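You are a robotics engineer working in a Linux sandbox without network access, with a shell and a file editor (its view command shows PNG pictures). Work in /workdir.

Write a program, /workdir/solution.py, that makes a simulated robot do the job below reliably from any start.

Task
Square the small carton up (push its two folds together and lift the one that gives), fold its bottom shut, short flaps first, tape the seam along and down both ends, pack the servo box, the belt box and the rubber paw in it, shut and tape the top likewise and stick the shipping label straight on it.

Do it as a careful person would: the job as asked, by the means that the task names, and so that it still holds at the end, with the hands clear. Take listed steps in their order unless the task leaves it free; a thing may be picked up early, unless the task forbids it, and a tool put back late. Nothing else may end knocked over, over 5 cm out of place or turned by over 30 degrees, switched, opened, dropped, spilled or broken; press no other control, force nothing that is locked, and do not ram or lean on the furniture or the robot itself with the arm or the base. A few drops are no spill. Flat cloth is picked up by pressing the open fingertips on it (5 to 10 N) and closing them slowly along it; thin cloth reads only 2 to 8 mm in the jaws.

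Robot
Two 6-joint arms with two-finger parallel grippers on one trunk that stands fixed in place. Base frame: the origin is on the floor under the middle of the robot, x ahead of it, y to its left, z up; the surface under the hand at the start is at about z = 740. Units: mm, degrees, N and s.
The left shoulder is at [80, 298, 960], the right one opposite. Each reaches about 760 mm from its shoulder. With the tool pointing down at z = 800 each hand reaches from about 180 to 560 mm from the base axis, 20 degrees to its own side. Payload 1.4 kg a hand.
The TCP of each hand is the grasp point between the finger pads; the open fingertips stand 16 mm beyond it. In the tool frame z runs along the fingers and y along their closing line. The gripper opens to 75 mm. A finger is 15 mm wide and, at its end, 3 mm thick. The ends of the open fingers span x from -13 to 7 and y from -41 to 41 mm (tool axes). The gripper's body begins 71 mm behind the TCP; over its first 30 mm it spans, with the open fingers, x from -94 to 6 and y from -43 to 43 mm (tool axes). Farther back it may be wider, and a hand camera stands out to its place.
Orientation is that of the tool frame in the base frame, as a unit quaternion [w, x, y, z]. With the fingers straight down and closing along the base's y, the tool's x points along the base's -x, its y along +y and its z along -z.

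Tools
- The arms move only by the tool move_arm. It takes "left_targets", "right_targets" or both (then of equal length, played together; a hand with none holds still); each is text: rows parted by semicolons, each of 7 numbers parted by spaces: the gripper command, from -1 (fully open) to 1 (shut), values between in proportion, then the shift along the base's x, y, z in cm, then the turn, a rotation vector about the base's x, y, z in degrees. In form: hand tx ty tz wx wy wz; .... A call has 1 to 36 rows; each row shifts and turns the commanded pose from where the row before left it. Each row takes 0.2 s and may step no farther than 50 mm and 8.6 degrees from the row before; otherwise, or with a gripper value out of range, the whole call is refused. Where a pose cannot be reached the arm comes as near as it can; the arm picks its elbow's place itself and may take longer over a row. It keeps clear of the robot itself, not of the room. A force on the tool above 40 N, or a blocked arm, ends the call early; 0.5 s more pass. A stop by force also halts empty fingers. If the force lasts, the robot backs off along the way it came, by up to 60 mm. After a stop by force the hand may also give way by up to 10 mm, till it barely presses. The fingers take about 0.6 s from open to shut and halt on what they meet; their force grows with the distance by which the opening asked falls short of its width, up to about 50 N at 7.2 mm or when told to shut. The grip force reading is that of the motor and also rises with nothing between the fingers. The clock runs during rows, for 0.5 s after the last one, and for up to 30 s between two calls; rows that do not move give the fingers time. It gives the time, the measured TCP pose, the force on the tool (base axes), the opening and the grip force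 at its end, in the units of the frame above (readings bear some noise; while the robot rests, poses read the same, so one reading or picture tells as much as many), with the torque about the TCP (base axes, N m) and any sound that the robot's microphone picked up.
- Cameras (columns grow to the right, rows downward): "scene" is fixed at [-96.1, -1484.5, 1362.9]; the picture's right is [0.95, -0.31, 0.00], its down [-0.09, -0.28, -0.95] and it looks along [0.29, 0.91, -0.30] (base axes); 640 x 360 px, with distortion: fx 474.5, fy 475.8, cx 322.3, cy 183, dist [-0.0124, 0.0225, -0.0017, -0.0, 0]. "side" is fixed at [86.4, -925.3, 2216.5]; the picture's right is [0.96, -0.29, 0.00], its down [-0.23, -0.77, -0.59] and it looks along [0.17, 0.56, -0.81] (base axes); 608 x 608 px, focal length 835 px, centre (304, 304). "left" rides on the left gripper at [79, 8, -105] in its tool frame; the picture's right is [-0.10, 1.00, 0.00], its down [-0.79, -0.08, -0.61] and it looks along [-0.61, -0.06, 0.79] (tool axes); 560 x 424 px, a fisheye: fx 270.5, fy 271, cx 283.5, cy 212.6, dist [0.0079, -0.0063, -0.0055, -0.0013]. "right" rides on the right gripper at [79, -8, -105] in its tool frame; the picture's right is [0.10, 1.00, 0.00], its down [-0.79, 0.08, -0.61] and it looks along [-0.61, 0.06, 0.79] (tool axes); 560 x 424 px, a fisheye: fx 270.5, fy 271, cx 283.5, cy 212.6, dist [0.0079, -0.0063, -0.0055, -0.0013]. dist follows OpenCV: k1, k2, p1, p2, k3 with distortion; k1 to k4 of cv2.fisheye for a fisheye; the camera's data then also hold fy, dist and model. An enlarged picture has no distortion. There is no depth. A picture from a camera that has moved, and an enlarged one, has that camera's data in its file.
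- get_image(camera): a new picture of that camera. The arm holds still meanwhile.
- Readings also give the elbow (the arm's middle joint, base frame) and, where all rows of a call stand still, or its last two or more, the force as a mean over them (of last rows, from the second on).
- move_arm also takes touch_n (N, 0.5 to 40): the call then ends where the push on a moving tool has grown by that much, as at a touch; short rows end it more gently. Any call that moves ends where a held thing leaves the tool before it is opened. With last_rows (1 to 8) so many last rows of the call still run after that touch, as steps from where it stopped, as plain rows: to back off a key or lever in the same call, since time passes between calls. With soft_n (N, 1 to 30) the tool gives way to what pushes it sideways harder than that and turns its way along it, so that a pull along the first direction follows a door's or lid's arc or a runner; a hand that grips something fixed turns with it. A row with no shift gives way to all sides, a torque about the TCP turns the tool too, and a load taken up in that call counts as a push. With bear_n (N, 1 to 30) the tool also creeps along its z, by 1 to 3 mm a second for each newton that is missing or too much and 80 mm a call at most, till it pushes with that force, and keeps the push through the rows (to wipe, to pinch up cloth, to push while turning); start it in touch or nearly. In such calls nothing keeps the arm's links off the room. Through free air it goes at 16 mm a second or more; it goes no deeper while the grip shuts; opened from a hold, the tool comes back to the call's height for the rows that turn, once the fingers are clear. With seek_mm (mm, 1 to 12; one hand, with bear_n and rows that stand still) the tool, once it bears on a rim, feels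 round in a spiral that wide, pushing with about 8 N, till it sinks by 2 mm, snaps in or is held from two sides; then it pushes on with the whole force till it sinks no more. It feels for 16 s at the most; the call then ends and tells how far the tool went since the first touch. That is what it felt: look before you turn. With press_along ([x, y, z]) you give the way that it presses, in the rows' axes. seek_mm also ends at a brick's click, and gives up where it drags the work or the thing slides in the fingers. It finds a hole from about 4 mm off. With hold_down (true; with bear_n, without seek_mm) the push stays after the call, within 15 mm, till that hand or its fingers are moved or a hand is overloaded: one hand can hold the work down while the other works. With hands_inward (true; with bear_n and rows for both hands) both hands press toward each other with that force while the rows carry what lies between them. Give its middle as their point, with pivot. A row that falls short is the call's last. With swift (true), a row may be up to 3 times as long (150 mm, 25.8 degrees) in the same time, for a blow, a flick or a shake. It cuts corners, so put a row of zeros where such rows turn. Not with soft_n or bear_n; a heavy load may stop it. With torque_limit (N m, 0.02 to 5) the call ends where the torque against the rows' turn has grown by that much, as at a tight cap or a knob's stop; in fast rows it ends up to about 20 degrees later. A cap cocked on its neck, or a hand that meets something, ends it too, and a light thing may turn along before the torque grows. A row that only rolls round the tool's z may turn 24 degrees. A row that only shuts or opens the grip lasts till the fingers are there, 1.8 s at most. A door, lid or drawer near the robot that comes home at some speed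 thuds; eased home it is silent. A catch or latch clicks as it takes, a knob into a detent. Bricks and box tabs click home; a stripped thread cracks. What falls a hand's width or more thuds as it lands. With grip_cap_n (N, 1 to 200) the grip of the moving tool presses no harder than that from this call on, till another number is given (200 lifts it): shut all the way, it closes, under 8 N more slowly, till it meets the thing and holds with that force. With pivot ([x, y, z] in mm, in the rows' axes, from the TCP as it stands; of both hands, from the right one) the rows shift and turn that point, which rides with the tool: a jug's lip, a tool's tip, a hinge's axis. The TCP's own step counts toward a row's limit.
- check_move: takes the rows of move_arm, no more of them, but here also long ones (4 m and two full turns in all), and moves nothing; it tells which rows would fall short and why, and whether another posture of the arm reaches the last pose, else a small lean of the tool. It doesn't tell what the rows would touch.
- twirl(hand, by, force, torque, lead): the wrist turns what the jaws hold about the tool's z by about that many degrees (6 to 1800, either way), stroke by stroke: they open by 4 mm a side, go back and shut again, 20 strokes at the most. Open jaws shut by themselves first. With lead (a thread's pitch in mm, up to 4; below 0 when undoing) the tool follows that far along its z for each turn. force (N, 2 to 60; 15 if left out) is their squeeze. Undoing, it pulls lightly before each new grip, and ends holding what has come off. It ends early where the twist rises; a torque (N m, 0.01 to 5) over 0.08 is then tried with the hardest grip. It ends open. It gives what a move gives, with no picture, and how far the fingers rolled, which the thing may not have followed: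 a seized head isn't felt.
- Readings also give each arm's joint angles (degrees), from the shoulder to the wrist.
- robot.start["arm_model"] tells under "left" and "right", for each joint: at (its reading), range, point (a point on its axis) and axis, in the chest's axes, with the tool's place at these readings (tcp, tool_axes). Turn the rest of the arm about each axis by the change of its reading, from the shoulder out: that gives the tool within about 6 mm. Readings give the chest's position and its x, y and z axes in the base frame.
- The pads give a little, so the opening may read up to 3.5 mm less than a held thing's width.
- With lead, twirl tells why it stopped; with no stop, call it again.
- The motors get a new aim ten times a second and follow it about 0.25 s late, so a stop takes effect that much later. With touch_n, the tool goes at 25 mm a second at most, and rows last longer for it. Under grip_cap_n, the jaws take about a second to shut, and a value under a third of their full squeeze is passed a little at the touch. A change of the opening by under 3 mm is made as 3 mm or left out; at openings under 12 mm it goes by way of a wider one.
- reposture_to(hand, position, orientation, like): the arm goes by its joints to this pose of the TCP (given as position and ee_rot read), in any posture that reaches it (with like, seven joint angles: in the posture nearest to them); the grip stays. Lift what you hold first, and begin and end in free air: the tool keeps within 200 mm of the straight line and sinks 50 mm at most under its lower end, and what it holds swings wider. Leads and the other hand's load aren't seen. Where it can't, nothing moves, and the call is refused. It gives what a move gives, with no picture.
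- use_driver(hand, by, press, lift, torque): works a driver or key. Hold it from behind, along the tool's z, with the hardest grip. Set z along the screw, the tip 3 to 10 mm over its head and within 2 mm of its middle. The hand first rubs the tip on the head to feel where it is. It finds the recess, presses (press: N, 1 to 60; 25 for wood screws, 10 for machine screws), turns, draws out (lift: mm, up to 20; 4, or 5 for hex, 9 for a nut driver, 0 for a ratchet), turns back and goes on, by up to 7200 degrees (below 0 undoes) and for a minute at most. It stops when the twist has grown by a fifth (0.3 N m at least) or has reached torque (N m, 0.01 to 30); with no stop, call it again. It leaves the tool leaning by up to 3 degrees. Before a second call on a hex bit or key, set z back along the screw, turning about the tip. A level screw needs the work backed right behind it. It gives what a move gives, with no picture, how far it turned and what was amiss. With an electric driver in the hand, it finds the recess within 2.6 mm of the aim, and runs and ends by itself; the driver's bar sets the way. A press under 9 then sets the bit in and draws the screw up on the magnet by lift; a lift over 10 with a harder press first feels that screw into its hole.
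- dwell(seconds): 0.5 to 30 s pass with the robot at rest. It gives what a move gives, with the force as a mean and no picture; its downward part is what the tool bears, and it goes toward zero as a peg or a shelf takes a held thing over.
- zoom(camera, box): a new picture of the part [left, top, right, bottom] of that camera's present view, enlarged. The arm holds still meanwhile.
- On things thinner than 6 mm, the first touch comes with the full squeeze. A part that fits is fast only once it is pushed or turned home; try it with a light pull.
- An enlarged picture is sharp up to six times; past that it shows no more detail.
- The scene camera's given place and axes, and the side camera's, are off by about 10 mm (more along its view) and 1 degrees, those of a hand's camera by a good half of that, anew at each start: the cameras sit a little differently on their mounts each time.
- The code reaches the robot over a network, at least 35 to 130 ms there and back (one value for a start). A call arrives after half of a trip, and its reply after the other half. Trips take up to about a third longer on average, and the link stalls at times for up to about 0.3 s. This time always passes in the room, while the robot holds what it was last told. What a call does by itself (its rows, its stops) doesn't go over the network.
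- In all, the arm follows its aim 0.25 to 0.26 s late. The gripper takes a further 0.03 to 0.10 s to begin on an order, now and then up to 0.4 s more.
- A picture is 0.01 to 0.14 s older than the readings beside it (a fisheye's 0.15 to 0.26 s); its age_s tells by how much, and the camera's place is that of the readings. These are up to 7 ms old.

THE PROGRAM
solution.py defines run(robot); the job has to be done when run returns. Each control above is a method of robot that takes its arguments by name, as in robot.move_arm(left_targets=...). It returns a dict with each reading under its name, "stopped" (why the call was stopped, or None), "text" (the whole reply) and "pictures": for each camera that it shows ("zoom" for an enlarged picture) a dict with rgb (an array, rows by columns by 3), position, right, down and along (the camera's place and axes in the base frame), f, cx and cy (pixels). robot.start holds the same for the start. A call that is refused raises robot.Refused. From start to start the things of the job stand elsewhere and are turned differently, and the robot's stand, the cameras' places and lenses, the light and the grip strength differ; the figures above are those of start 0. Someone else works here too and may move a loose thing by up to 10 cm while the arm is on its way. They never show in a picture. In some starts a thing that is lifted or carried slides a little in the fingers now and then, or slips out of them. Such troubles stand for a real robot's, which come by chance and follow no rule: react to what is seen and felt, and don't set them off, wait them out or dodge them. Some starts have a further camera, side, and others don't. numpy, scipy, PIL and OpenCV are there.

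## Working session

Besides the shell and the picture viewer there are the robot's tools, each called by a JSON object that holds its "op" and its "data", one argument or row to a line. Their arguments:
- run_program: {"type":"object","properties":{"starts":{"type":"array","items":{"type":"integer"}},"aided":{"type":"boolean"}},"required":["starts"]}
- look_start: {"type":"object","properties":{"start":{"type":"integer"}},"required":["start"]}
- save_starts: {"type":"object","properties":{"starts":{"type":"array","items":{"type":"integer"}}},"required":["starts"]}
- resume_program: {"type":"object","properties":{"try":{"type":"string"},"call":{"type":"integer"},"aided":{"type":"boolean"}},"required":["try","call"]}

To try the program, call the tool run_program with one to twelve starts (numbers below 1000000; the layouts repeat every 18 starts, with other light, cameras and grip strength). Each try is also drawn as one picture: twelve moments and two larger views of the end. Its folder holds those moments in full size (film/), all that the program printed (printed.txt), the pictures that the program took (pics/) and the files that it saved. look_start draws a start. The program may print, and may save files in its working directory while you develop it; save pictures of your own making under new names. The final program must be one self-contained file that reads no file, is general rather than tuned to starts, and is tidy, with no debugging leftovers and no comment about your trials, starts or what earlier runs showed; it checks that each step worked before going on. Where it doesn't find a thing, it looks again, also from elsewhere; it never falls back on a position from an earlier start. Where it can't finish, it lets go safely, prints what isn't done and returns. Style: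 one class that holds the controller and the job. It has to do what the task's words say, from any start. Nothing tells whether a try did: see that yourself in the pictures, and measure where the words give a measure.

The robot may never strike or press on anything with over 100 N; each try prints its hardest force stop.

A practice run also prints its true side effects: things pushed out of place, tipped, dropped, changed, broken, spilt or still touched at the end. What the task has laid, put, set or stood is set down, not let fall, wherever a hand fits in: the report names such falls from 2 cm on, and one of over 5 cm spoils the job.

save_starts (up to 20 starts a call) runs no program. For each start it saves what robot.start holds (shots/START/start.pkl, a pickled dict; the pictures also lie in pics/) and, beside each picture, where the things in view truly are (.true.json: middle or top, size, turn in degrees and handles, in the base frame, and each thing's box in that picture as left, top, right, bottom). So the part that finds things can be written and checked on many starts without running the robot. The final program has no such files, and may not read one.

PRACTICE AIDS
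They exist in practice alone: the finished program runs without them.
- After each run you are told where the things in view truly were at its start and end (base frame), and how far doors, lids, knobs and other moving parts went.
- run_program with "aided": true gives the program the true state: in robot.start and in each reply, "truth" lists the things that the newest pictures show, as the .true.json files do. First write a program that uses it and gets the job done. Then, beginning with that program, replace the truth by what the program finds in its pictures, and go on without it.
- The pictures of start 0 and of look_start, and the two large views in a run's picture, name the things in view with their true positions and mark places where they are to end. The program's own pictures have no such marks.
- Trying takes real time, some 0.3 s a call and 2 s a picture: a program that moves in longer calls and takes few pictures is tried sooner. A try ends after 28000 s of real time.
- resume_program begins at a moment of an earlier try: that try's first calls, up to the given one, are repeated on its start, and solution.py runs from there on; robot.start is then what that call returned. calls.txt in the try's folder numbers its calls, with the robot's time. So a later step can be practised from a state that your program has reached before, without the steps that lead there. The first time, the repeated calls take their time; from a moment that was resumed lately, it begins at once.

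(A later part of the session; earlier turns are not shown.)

```bash
cd /workdir && cat src/a_head.py && sed -n 1,330p src/f_job.py
```

```text
"""Make up, pack, tape and label a small carton with a two-armed robot.

The arms are soft and read their poses some millimetres wrong. So the job begins with a survey, in which
the hand cameras calibrate the arms and map the table. From then on each step looks, acts and looks again.
Units are mm, degrees and N, and places are given in the base frame unless they say otherwise.
"""
import re
from collections import namedtuple
from types import SimpleNamespace

import cv2
import numpy as np
from scipy.linalg import block_diag
from scipy.spatial.distance import cdist
from scipy.spatial.transform import Rotation

X, Y, Z = np.eye(3)
ZERO = np.zeros(3)
TABLE = 740.0

# The robot
HANDS = ('left', 'right')
SIDE = {'left': -1, 'right': 1}
OTHER = {'left': 'right', 'right': 'left'}
SHOULDER = {'left': np.array([60.0, 300, 960]), 'right': np.array([60.0, -300, 960])}
SHOULDER_LINK, UPPER_ARM, FOREARM, WRIST_LINK, ELBOW_BEND = 20.0, 264.0, 252.25, 74.0, 13.76
WRIST_TO_TCP = np.array([44.0, 0, 166.3])
JOINT_RANGE = np.array([[-148, 173], [-88, 118], [ELBOW_BEND + 19, 175], [-88, 88], [2, 178], [-118, 118]])
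STIFFNESS = np.array([80, 80, 80, 11.5, 11.5, 11.5])    # N m per radian at the motors
PLAY = np.array([0, 0.04, 0.12, 0.35, 1.0, 0])          # degrees per N m that the motors do not read
HOME = np.array([-10, 12, 95, 68, 90, -10])
OPEN, SHUT = 75.0, 0.0
TIP = np.array([0, 0, 16.0])
CAMERA = np.array([79.0, 0, -105])
GAZE = np.array([-0.3, 0, 0.954])                       # the line of sight that the fingers leave free
SURVEY_JOINTS = np.array([[0, 19, 106, 49, 131, -84], [27, 15, 119, 1, 99, -86], [24, 42, 60, 77, 78, -93],
                          [31, 40, 89, 76, 144, -101], [62, 14, 131, 62, 143, 3], [51, 31, 78, 72, 93, 103],
                          [19, 26, 93, 52, 53, 77], [-6, 16, 107, 56, 49, 78], [-31, 10, 140, -15, 43, 101]])

MAP_STEP = 5.0
MAP_X, MAP_Y = np.arange(150, 800, MAP_STEP), np.arange(-780, 500, MAP_STEP)

# The carton: inner size, the heights of its walls (the short ones are lower), its flaps and the tape's width
LENGTH, WIDTH, CARD, FLAP, TAPE = 220.0, 150.0, 3.5, 76.0, 48.0
HINGES = np.array([44.0, 44, 48, 48])    # from the middle of the walls at -x, +x, -y and +y
CREASE_MOMENTS = (300.0, 300, 420, 420)    # N mm
SHORT, LONG = (0, 1), (3, 2)    # the flaps that the left and the right hand fold

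# The tape gun as it lies on its side, with x from its handle to its roller
HUB = np.array([37.0, 11, 29])
HANDLE = np.array([-90.0, -15, 29])
ROLLER = np.array([143.0, -45, 29])
GUN_CENTRE, GUN_WEIGHT = np.array([15.0, -5, 26]), 5.0
HOIST = np.array([430.0, -430, 55, 0])    # where it is lifted and lowered, well inside the table's edges: x, y, yaw and roll

# The things to pack lie on a board about as thick as the carton's floor, and the label on a feeder
BOARD, FEEDER = TABLE + 8, TABLE + 75
LABEL_Y = -28.0    # where the label goes, from the seam

SURE = 0.16    # the least score at which a fit of the carton's edges is believed

# The carton's heading while its short flaps are folded, while it is shut and taped, and while it is packed
WORK_YAW, TAPE_YAW, PACK_YAW = -39.0, -31.0, -132.0

Pose = namedtuple('Pose', 'p R')
Box = namedtuple('Box', 'p R half')
# The tool's point `tip` is to be at p and to exert force and moment there; along `gives` it goes where the work lets it.
Aim = namedtuple('Aim', 'p R tip force moment gives', defaults=(TIP, ZERO, ZERO, ZERO))

# The carton's middle and heading, the angle between its walls, the fold of the flaps at the end that is worked on,
# whether it lies on a long wall, whether its other end is shut, and whether the end that is worked on is taped.
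Carton = namedtuple('Carton', 'x y yaw wall flaps lying shut taped', defaults=(False,))
# A thing's parts for many guesses at once: their middles, their half axes as columns, and which of them are round.
Solids = namedtuple('Solids', 'centres halves round')

# A small thing: the measure of its colour and the levels of that to try, its size, and its corners for a size.
Thing = namedtuple('Thing', 'name measure levels size corners')
# Where a thing was seen: the frame of its underside, and its size as it lies.
Sight = namedtuple('Sight', 'p R size')
# Where a thing goes in the carton, how far from its middle it is gripped, and how the tool leans along and across it.
Berth = namedtuple('Berth', 'p offset lean tilt')

TRUNK = [Box(np.array([60.0, 0, 821]), np.eye(3), np.array([100, 400, 36])),
         Box(np.array([-30.0, 0, 1000]), np.eye(3), np.array([40, 60, 300]))]


    # ------------------------------------------------------------------------------------- the survey and the plan

    def survey(self):
        """Calibrate the arms, map the table, find the carton and the gun, and choose where to work."""
        self.opening = {hand: SHUT for hand in HANDS}
        self.travel(left=HOME, right=HOME)
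        views = []
        for hand in HANDS:
            for q in SURVEY_JOINTS:
                self.travel(**{hand: q})
                views.append(self.picture(hand))
            self.travel(**{hand: HOME})
        self.take_stock(views, self.calibrate(views))
        self.see_gun()
        self.see_carton()

    def take_stock(self, views, points):
        tints = self.table_tints(views)
        self.leaflet = self.find_leaflet(points)
        self.gun = self.gun_guesses(views, 0)[0]
        self.map_table(tints)
        card = looks_card(tints).astype(np.float32) * (self.free_room > 0) * (self.edge_room > 0)
        sheet = grid(np.linspace(-175, 175, 15), np.linspace(-114, 114, 11), 0)
        x, y, yaw = self.climb(lambda places: on_map(card, spread_over(places, sheet)).mean(-1),
                               vec(450, -120, -90), [70, 110, 60], 15, first=3000)
        views = sorted(views, key=lambda view: unit(view.p - vec(x, y, TABLE)) @ view.R[:, 2])[:6]
        fits = [self.fine_fit(views, carton_shape(FLAT), np.r_[x, y, yaw + half_turn, FLAT.wall, FLAT.flaps],
                              [8, 8, 3] + [0] * 5) for half_turn in (0, 180)]
        x, y, yaw = max(fits, key=lambda fit: fit[1])[0][:3]
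        self.carton = FLAT._replace(x=x, y=y, yaw=wrap(yaw + 80) - 80)
        self.floor = TABLE + 90
        places = grid(np.arange(405, 475, 5), np.arange(-120, -30, 5))
        shortfall = np.maximum(175 - on_map(self.free_room, places), 0) + np.maximum(135 - on_map(self.edge_room, places), 0)
        self.bench = places[np.argmin(4 * shortfall + norm(places - (425, -70)))]
        places = grid(np.arange(370, 475, 5), np.arange(-120, -30, 5))
        shortfall = np.maximum(158 - on_map(self.free_room, places), 0) + np.maximum(90 - on_map(self.edge_room, places), 0)
        self.dock = places[np.argmin(4 * shortfall + norm(places - (385, -50)))]

    def sheet_room(self, places):
        """How much room the flat carton has at rows of x, y and yaw, before it meets a thing or tips off the table."""
        return np.minimum(on_map(self.free_room, spread_over(places, SHEET_RIM)).min(-1), on_map(self.edge_room, places) - 105)

    def sheet_cost(self, places):
        """How badly rows of x, y and yaw suit the flat carton for being squared up."""
        ledge, fold, tube = np.moveaxis(spread_over(places, vec([-70, -122, 0], [-185, -60, 0], [-75, 0, 0])), -2, 0)
        return norm(tube[..., :2] - self.bench - (0, 30)) + 3 * np.abs(places[..., 2] + 78) \
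            + 6 * np.maximum(22 - self.sheet_room(places), 0) + 6 * np.maximum(20 - on_map(self.edge_room, ledge), 0) \
            + 2 * np.maximum(70 - on_map(self.free_room, fold), 0) + 2 * np.maximum(295 - ledge[..., 0], 0)

    def sheet_way(self):
        """Rows of x, y and yaw along which the flat carton can slide to where it is squared up."""
        places = grid(self.bench[0] + np.arange(-20, 70, 5), self.bench[1] + np.arange(-110, 20, 5), np.arange(-90, -69, 2))
        start, goal = vec(*self.carton[:3]), places[self.sheet_cost(places).argmin()]
        shares = grid(np.linspace(0, 1, 5), np.arange(-80, 81, 10), np.arange(-80, 81, 10))
        vias = start + shares[:, :1] * (goal - start) + stack(shares[:, 1], shares[:, 2], 0)
        gone = np.linspace(0, 1, 13)[1:, None]
        ways = np.concatenate([start + gone * (vias - start)[:, None], vias[:, None] + gone * (goal - vias)[:, None]], 1)
        length = norm((vias - start) * (1, 1, 3)) + norm((goal - vias) * (1, 1, 3))
        return ways[np.argmin(length + 3 * np.maximum(18 - self.sheet_room(ways), 0).sum(-1) + norm(shares[:, 1:]) / 10)]

    def parking_place(self):
        """Where the gun can lie clear of the work, turned so that the hand can take it with the grip for taping."""
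        places = grid(np.arange(320, 480, 10), np.arange(-600, -400, 10), np.arange(10, 70, 5))
        spheres = spread_over(places, GUN_SPHERES[:, :3] * (1, 1, 0))
        swept = spread_over(self.sheet_way()[::-4], SHEET_RIM).reshape(-1, 3)
        from_sheet = (cdist(spheres.reshape(-1, 3), swept).min(-1).reshape(len(places), -1) - GUN_SPHERES[:, 3]).min(-1)
        from_things = (on_map(self.free_room, spheres) - GUN_SPHERES[:, 3]).min(-1)
        margins = [(from_sheet - 50) / 30, (from_things - 15) / 20, (on_map(self.edge_room, spheres[:, 3]) - 45) / 20]
        for held in (TAPE_GRIP, CARRY_GRIPS[0]):
            for grip in np.moveaxis(spread_over(places, local(held, ZERO) + vec(ZERO, 110 * Z)), 1, 0):
                margins.append((inverse('right', Pose(grip, spin(Z, places[:, 2]) @ held.R.T))[1] - 4) / 6)
        return np.r_[places[np.argmax(np.min(margins, 0) + 0.02 * np.minimum(margins, 3).sum(0))], 0]

    # ----------------------------------------------------------------------------------------------- going on safely

    def withdraw(self, *hands, back=35, up=45):
        """Draw hands back along their fingers, and then up."""
        poses = {hand: self.pose(hand) for hand in hands}
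        self.lag.update({hand: np.zeros(6) for hand in hands})
        self.drive(15, gain=0, **{hand: [Aim(at(pose, 0, 0, 16 - back) + height * Z, pose.R) for height in (8, up)]
                                  for hand, pose in poses.items()})

    def release(self, hand):
        self.carries(hand, ())
        self.busy[hand], self.opening[hand] = False, min(self.width(hand) + 16, OPEN)
        self.play({hand: [self.read_pose(hand)]}, rest=1, grip_cap_n=200)
        if self.room(hand, self.joints(hand))[[0, -1]].min() < 0:
            self.withdraw(hand, up=70)

    def let_go(self):
        """After trouble: free the hands. What one of them carries is laid down, or else kept in it."""
        for hand in sorted(HANDS, key=lambda hand: hand in self.held):
            for _ in range(3):
                try:
                    self.held[hand][1]() if hand in self.held else self.release(hand)
                    break
                except (RuntimeError, self.robot.Refused) as trouble:
                    print(f'while letting go: {trouble}')

    def attempt(self, action):
        """Tell whether an action goes through. If it does not, free the hands."""
        try:
            action()
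        except (RuntimeError, self.robot.Refused) as trouble:
            print(f'Trouble: {trouble}.')
            self.let_go()
            return False
        return True

    def insist(self, done, act, look=None, tries=3):
        """Act and look again until the work is done."""
        for _ in range(tries):
            if done():
                return
            self.attempt(act)
            if self.held:
                raise RuntimeError('a hand cannot lay down what it holds')
            (look or self.see_carton)()
        if not done():
            raise RuntimeError(f'{tries} tries did not do it')

    # ------------------------------------------------------------------------------------------------ the tape gun

    def gun_aim(self, held, pose, point=GUN_CENTRE, force=ZERO, borne=1.0, gives=ZERO):
        """The aim that holds the gun turned as the pose, with its `point` at the pose's place, and bears its weight."""
        weight = borne * GUN_WEIGHT * Z
        return Aim(pose.p, pose.R @ held.R.T, at(held, *point), force + weight,
                   np.cross(pose.R @ (GUN_CENTRE - point), weight) / 1000, gives)

    def gun_at(self, held, place, height, borne=1.0):
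        frame, grip = gun_frame(*place), local(held, ZERO)
        return self.gun_aim(held, Pose(at(frame, *grip) + height * Z, frame.R), grip, borne=borne)

    def take_gun(self, held, way_back):
        """Grip the gun's handle, after a last look from close by."""
        expected = self.gun
        self.opening['right'] = 62
        self.travel(right=self.gun_at(held, self.gun, 110, 0))
        if not self.fit_gun([self.picture('right')], [self.gun]) or gun_gap(self.gun, expected) > 24:
            raise RuntimeError('the tape gun is no longer where it was')
        self.settle(turn_gain=0.7, right=self.gun_at(held, self.gun, 42, 0))
        self.lower('right', [self.gun_at(held, self.gun, height, 0) for height in (24, 12)])
        self.settle(step=10, right=self.gun_at(held, self.gun, 0, 0))
        if abs(self.grip('right', SHUT) - 22) > 5:
            raise RuntimeError('the tape gun is not in the jaws')
        self.carries('right', np.c_[at(held, *GUN_SPHERES[:, :3].T), GUN_SPHERES[:, 3]],
                     lambda: self.bring_gun_back(held, way_back))

    def lay_gun(self, held, place):
        """Lower the gun, which is held over its place, till the table bears it, and let go of it."""
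        self.drive(7, gain=0, right=[self.gun_at(held, place, 4), self.gun_at(held, place, 0, 0)])
        self.carries('right', ())
        self.gun = place
        self.grip('right', 66)
        self.withdraw('right', back=55, up=60)

    def bring_gun_back(self, held, via):
        """Come down with the gun over a place, and carry it low from there to where it lay."""
        self.travel(right=self.gun_at(held, via, 120))
        self.settle(3, turn_gain=0.7, right=self.gun_at(held, via, 70))
        self.drive(gain=0.7, right=[self.gun_at(held, place, 25) for place in (via, self.gun)])
        self.lay_gun(held, self.gun)

    def push_gun(self, start, direction, press):
        """Move the gun by a level stroke of the fingertips, which meanwhile press down so hard."""
        outward = unit((start - SHOULDER['right']) * (X + Y))
        R = axes(mix(-Z, outward, 30), -outward)
        self.opening['right'] = 30
        self.travel(right=Aim(start + 80 * Z, R))
        self.settle(3, right=Aim(start + 20 * Z, R))
        self.drive(7, gain=0, right=[Aim(start + gone * direction, R, force=press * (0.7 * np.sign(gone) * direction - Z))
                                     for gone in (0, 10, 50, 95)])
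        self.withdraw('right', back=0, up=80)
        self.gun = np.r_[self.gun[:2] + 60 * direction[:2], self.gun[2], 0]

    def shift_gun(self, place):
        """Carry the gun, just clear of the table, toward a place as far as the best grip allows.

        If it has fallen upright it is first tipped on to its side, and if it is out of reach it is drawn nearer.
        """
        def course():
            return np.linspace(self.gun, np.r_[place[:2], self.gun[2] + wrap(place[2] - self.gun[2]), 0], 9)

        def reach(held):
            margins = [[margin_of('right', self.gun_at(held, row, height)) for height in (0, 70)] for row in course()]
            return np.cumprod(np.min(margins, 1) > 3).sum()
        frame, held = gun_frame(*self.gun), max(CARRY_GRIPS, key=reach)
        if self.gun[3]:
            return self.push_gun(at(frame, *HUB + 70 * Z) + 22 * Z, -frame.R[:, 2], 0)
        if reach(held) < 2:
            return self.push_gun(at(frame, *HUB + 24 * Z), unit((HOIST[:3] - frame.p) * (X + Y)), 10)
        self.take_gun(held, self.gun)
        rows, carton = course()[:max(reach(held), 1)], carton_box(self.carton)
        self.gun_home = self.gun if self.gun_home is None else self.gun_home
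        height = 18
        if any(box_gap(carton, at(gun_frame(*row), *GUN_SPHERES[:, :3].T), GUN_SPHERES[:, 3]) < 0 for row in rows[1:]):
            height += 2 * carton.half[2]
            self.travel(left=HOME)
        self.drive(8, gain=0, right=[self.gun_at(held, self.gun, 4), *[self.gun_at(held, row, height) for row in rows]])
        self.lay_gun(held, rows[-1])

    def move_gun(self, place, within):
        self.insist(lambda: gun_gap(self.gun, place) < within, lambda: self.shift_gun(place), self.see_gun, tries=10)

    def park_gun(self):
        self.park = self.parking_place() if self.park is None else self.park
        self.move_gun(self.park, 20)

    def return_gun(self):
        self.move_gun(self.park if self.gun_home is None else self.gun_home, 28)

    # -------------------------------------------------------------------------------------------- the flat carton

    def drag_sheet(self):
        """Slide the flat carton, or turn it by up to 60 degrees, under the fingertips of both hands."""
        start, way_there = vec(*self.carton[:3]), self.sheet_way()
        places = np.vstack([start, way_there[np.abs(way_there[:, 2] - start[2]) < 60][::-2][::-1]])
        half_way = (start[2] + places[-1, 2]) / 2

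        def aim(hand, place, height):
            frame = on_table(place[0], place[1], place[2] - half_way)
            return Aim(at(frame, 0, -SIDE[hand] * 100, height), frame.R @ axes(mix(-Z, X, 25), -X))

        def dragging(hand):
            aims = [aim(hand, place, 8) for place in places]
            pulls = unit(np.diff([step.p for step in aims], axis=0))
            return [step._replace(force=4.2 * pull - 5 * Z, gives=Z) for step, pull in zip(aims, [ZERO, *pulls])]
        self.opening = {hand: OPEN for hand in HANDS}
        self.travel(**{hand: aim(hand, start, 100) for hand in HANDS})
        # Soft arms that are to press down come toward the trunk until they touch, so they start farther out.
        self.settle(3, turn_gain=0.7, **{hand: aim(hand, start + 9 * X, 26) for hand in HANDS})
        self.drive(7, 3, gain=0.7, **{hand: dragging(hand) for hand in HANDS})
        self.settle(5, 7, **{hand: dragging(hand)[-1] for hand in HANDS})
        self.withdraw(*HANDS, back=0, up=90)
        self.carton = self.carton._replace(x=places[-1, 0], y=places[-1, 1], yaw=places[-1, 2])

    def sheet_misfit(self):
        """How much worse the carton lies than it could, as long as it is flat."""
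        return (self.sheet_cost(vec(*self.carton[:3])) - self.sheet_cost(self.sheet_way()[-1])) * (self.carton.wall < 10)

    def lay_out(self):
        allowances = iter((35, 35, 45, 60, 80, 110, 150))
        self.insist(lambda: self.sheet_misfit() < next(allowances), self.drag_sheet, tries=6)

    def open_sheet(self, ledge_height):
        """Hold the lower sheet by the strip that the upper one leaves free, push the other fold in and lift it over."""
        carton = self.carton
        front = on_table(*at(carton_frame(carton), -WIDTH / 2 * cosd(carton.wall), 0, 0)[:2], carton.yaw)
        holding, lifting = front.R @ axes(vec(0.24, 0.53, -1), -X), front.R @ axes(mix(-Z, -X, 30), -Y)
        low_finger, low = TIP - 39 * np.sign(lifting[2, 1]) * Y, min(ledge_height - 6, 1)

        def lift(x, z, force=ZERO):
            return Aim(at(front, x, -25, z), lifting, low_finger, front.R @ force)

        def swing(first, last, push):
            angles = np.linspace(first, last, 2 + abs(last - first) // 5)
            self.drive(gain=0, right=[lift(108 + radius * cosd(angle), radius * sind(angle) - 3 * cosd(angle),
                                           vec(-push * max(0, 1 - angle / 60), 0, cosd(angle)))
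                                      for angle, radius in zip(angles, np.interp(angles, (10, 60), (150, 138)))])

        def expect(wall):
            x, y, _ = at(front, WIDTH / 2 * cosd(wall), 0, 0)
            self.carton = carton._replace(x=x, y=y, wall=wall)
        self.opening = {'left': SHUT, 'right': OPEN}
        self.travel(left=Aim(at(front, 5, -150, 100), holding), right=lift(280, 100))
        self.settle(1.5, left=Aim(at(front, 5, -140, ledge_height + 3), holding), right=lift(276, 6))
        for y in np.linspace(-136, -113, 7):
            self.drive(gain=0.8, left=Aim(at(front, 5, y, ledge_height), holding, gives=front.R[:, 1]))
        self.drive(4, gain=0, left=Aim(at(front, 5, -113, 3), holding, force=way(front, 0, 1, -8)))
        self.drive(4, gain=0, right=[lift(274, low), lift(258, low, -3 * X)])
        swing(2, 35, 3)
        expect(35)
        if carton.wall > 45 or self.fit_carton([self.picture('left')], search=False) > SURE and self.carton.wall > 24:
            swing(35, 155, 2)
            self.wait(3)
            swing(155, 80, 0)
            expect(88)
        else:
            swing(35, 2, 0)
            expect(FLAT.wall)
        self.drive(15, gain=0, left=[Aim(at(front, 5, y, z), holding) for y, z in ((-116, 16), (-140, 45), (-150, 110))],
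                   right=[lift(x, z) for x, z in (((175, 142), (215, 142), (250, 140)) if self.carton.wall > 45 else
                                                  ((250, 20), (250, 60), (250, 110)))])

    def square_up(self):
        """Open the flat carton out. If it is still a little askew after a second push, its flaps will square it."""
        def once():
            nonlocal least
            if self.sheet_misfit() > 150:
                self.lay_out()
            height, least = (9, 76) if self.carton.wall > 45 else (next(heights), 84)
            self.open_sheet(height)
        heights, least = iter((8, 9.5, 6, 8, 4, 11)), 84
        self.insist(lambda: self.carton.wall > least, once, tries=6)

    # ----------------------------------------------------------------------------------------- handling the carton

    def clasp(self, course, swing, outcome):
        """Squeeze the carton's end walls between one pad of each hand, and take that line through rows of x, y, z and yaw."""
        def aims(x, y, z, yaw, gap=0, squeeze=0):
            frame, result = Pose(vec(x, y, z), spin(Z, yaw)), {}
            for hand in HANDS:
                inward = way(frame, -SIDE[hand], 0, 0)
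                R = frame.R @ spin(X, 10 if hand == 'left' else swing) @ axes(mix(-Z, -SIDE[hand] * X, 32), -Y)
                result[hand] = Aim(frame.p - (LENGTH / 2 + CARD + gap) * inward, R,
                                   TIP - OPEN / 2 * np.sign(R[:, 1] @ inward) * Y, squeeze * (inward + 0.14 * Z),
                                   gives=inward * bool(squeeze))
            return result
        box = carton_box(self.carton)
        above = vec(0, 0, max(55, box.p[2] + box.half[2] + 15 - course[0][2]), 0)
        self.opening = {hand: OPEN for hand in HANDS}
        self.travel(**aims(*course[0] + above, 20))
        self.drive(gain=0.7, **aims(*course[0], 15))
        self.drive(**aims(*course[0], 6))
        self.drive(5, **aims(*course[0], 0, 5))
        self.carton = outcome
        for row in course[1:]:
            self.drive(**aims(*row, 0, 5))
        self.lag = {hand: lag / 3 for hand, lag in self.lag.items()}
        self.drive(gain=0.7, **aims(*course[-1], 16))
        self.drive(20, gain=0, **aims(*course[-1] + above, 25))

    def shift_carton(self, start, goal):
        """Clasp the carton along the line at x, y, z and yaw, and carry it just clear of the table to x, y and yaw."""
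        change = np.insert(goal, 2, start[2]) - start
        self.clasp([start + share * change + (0, 0, lift, 0)
                    for share, lift in ((0, 0), (0, 9), (0.35, 9), (0.7, 9), (1, 9), (1, 0))],
                   30, Carton(*goal, *self.carton[3:]))
```

```bash
cd /workdir && head -60 runs/091_start112/notes.txt; echo; head -50 runs/091_start110/notes.txt; cat t51.py
```

```text
== 0 survey the table call 0 t 0.0 cpu 1
bench [435. -70.] gun [ 533.6 -383.1    8.3    0. ] carton 506 -54 -95
42   gun True 529 -382 8 0 ([544.0, -358.0, 769.0], 11.0, 0)
46   carton 0.30 guess 506 -54 -95 2 0 0 0 0 fit 504 -55 -95 2 0 0 0 0 true 505 -33 -93 2 0 -0 0 0 z 742 2.6s
48 s0 wall 2 b 0 0 0 0 t 0 0 0 0 [509.0, 43.0, 742.0] -93.0 0
== 1 lay the tape gun ready call 48 t 144.9 cpu 46
50   gun True 529 -382 8 0 ([544.0, -358.0, 769.0], 11.0, 0)
63   gun True 421 -549 35 0 ([441.0, -530.0, 769.0], 37.0, 0)
64 s1 wall 2 b 0 0 0 0 t 0 0 0 0 [509.0, 43.0, 742.0] -93.0 0
== 2 lay the flat carton out call 64 t 177.9 cpu 51
79   carton 0.31 guess 450 -115 -78 2 0 0 0 0 fit 460 -113 -77 2 0 0 0 0 true 464 -94 -74 2 0 -0 0 0 z 742 2.8s
93   carton 0.29 guess 450 -115 -78 2 0 0 0 0 fit 462 -115 -78 2 0 0 0 0 true 464 -96 -76 2 0 -0 0 0 z 742 4.2s
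107   carton 0.28 guess 450 -115 -78 2 0 0 0 0 fit 461 -117 -78 2 0 0 0 0 true 464 -98 -76 2 0 0 0 0 z 742 3.9s
121   carton 0.29 guess 450 -115 -78 2 0 0 0 0 fit 464 -116 -78 2 0 0 0 0 true 466 -97 -76 2 0 0 0 0 z 742 3.2s
135   carton 0.30 guess 450 -115 -78 2 0 0 0 0 fit 463 -117 -78 2 0 0 0 0 true 467 -97 -75 2 0 0 0 0 z 742 3.0s
136 s2 wall 2 b 0 0 0 0 t 0 0 0 0 [447.0, -24.0, 742.0] -75.0 0
== 3 square the carton up call 136 t 339.5 cpu 75
153   carton 0.26 guess 460 -104 -78 35 0 0 0 0 fit 471 -109 -77 29 -3 -1 1 2 true 470 -85 -75 30 0 0 0 0 z 742 0.6s
161   carton 0.31 guess 448 -46 -78 88 0 0 0 0 fit 454 -38 -77 89 -0 0 -3 -1 true 453 -21 -75 89 0 0 -0 0 z 742 4.0s
162 s3 wall 89 b 0 0 0 0 t 0 0 0 0 [453.0, -20.0, 742.0] -75.0 0
end call 162 t 396.7 cpu 81

== 0 survey the table call 0 t 0.0 cpu 1
bench [ 430. -115.] gun [ 473.4 -433.6    5.9    0. ] carton 435 -84 -177
42   gun True 475 -441 2 0 ([468.0, -455.0, 769.0], 0.0, 0)
46   carton 0.25 guess 435 -84 -177 2 0 0 0 0 fit 432 -86 -177 2 0 0 0 0 true 435 -94 -179 2 0 -0 0 0 z 742 2.4s
48 s0 wall 2 b 0 0 0 0 t 0 0 0 0 [511.0, -93.0, 742.0] -179.0 0
== 1 lay the tape gun ready call 48 t 145.8 cpu 55
50   gun True 471 -442 1 0 ([468.0, -455.0, 769.0], 0.0, 0)
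62   gun True 473 -597 29 0 ([459.0, -611.0, 769.0], 28.0, 0)
63 s1 wall 2 b 0 0 0 0 t 0 0 0 0 [511.0, -93.0, 742.0] -179.0 0
== 2 lay the flat carton out call 63 t 176.9 cpu 61
78   carton 0.24 guess 398 -188 -119 2 0 0 0 0 fit 403 -185 -128 2 0 0 0 0 true 401 -194 -130 2 0 -0 0 0 z 742 8.7s
90   carton 0.25 guess 445 -160 -78 2 0 0 0 0 fit 427 -173 -102 2 0 0 0 0 true 424 -182 -104 2 0 -0 0 0 z 742 2.7s
105   carton 0.27 guess 445 -160 -78 2 0 0 0 0 fit 426 -167 -96 2 0 0 0 0 true 423 -177 -98 2 0 -0 0 0 z 742 3.3s
120   carton 0.25 guess 445 -160 -78 2 0 0 0 0 fit 430 -165 -90 2 0 0 0 0 true 428 -176 -92 2 0 -0 0 0 z 742 4.1s
134   carton 0.27 guess 445 -160 -78 2 0 0 0 0 fit 439 -163 -83 2 0 0 0 0 true 438 -173 -85 2 0 -0 0 0 z 742 4.1s
135 s2 wall 2 b 0 0 0 0 t 0 0 0 0 [431.0, -97.0, 742.0] -85.0 0
== 3 square the carton up call 135 t 352.2 cpu 91
152   carton 0.33 guess 438 -149 -83 35 0 0 0 0 fit 445 -148 -83 31 0 1 -1 1 true 444 -159 -85 31 0 -0 -0 0 z 744 0.6s
160   carton 0.30 guess 431 -91 -83 88 0 0 0 0 fit 436 -82 -82 89 2 1 -5 -5 true 438 -94 -84 89 0 -0 -0 0 z 742 3.7s
161 s3 wall 89 b 0 0 0 0 t 0 0 0 0 [438.0, -93.0, 742.0] -84.0 0
end call 161 t 409.5 cpu 97
import glob,re,sys,numpy as np
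for d in sorted(sum([glob.glob(f'runs/{a}_*') for a in sys.argv[1:]],[])):
    L=open(d+'/notes.txt').read().split('\n'); prev=None; out=[]; on=False
    for l in L:
        if l.startswith('== 2'): on=True
        if l.startswith('== 3'): out.append('||')
        if l.startswith('== 4'): break
        m=re.match(r'\d+\s+carton (0\S+) guess (\S+) (\S+) (\S+) (\S+) .* fit (\S+) (\S+) (\S+) (\S+) .* true \S+ \S+ \S+ (\S+)',l)
        if m:
            v=np.array(list(map(float,m.groups()))); g=v[1:4]; f=v[5:8]
            if on and prev is not None: out.append(f'w{(g-prev).astype(int)} m{(f-g).astype(int)}' if v[4]==2 and v[8]==2 else f'wall {v[8]:.0f}/{v[9]:.0f} ({v[0]})')
            prev=f
    if out: print(d[5:],' '.join(out))
```

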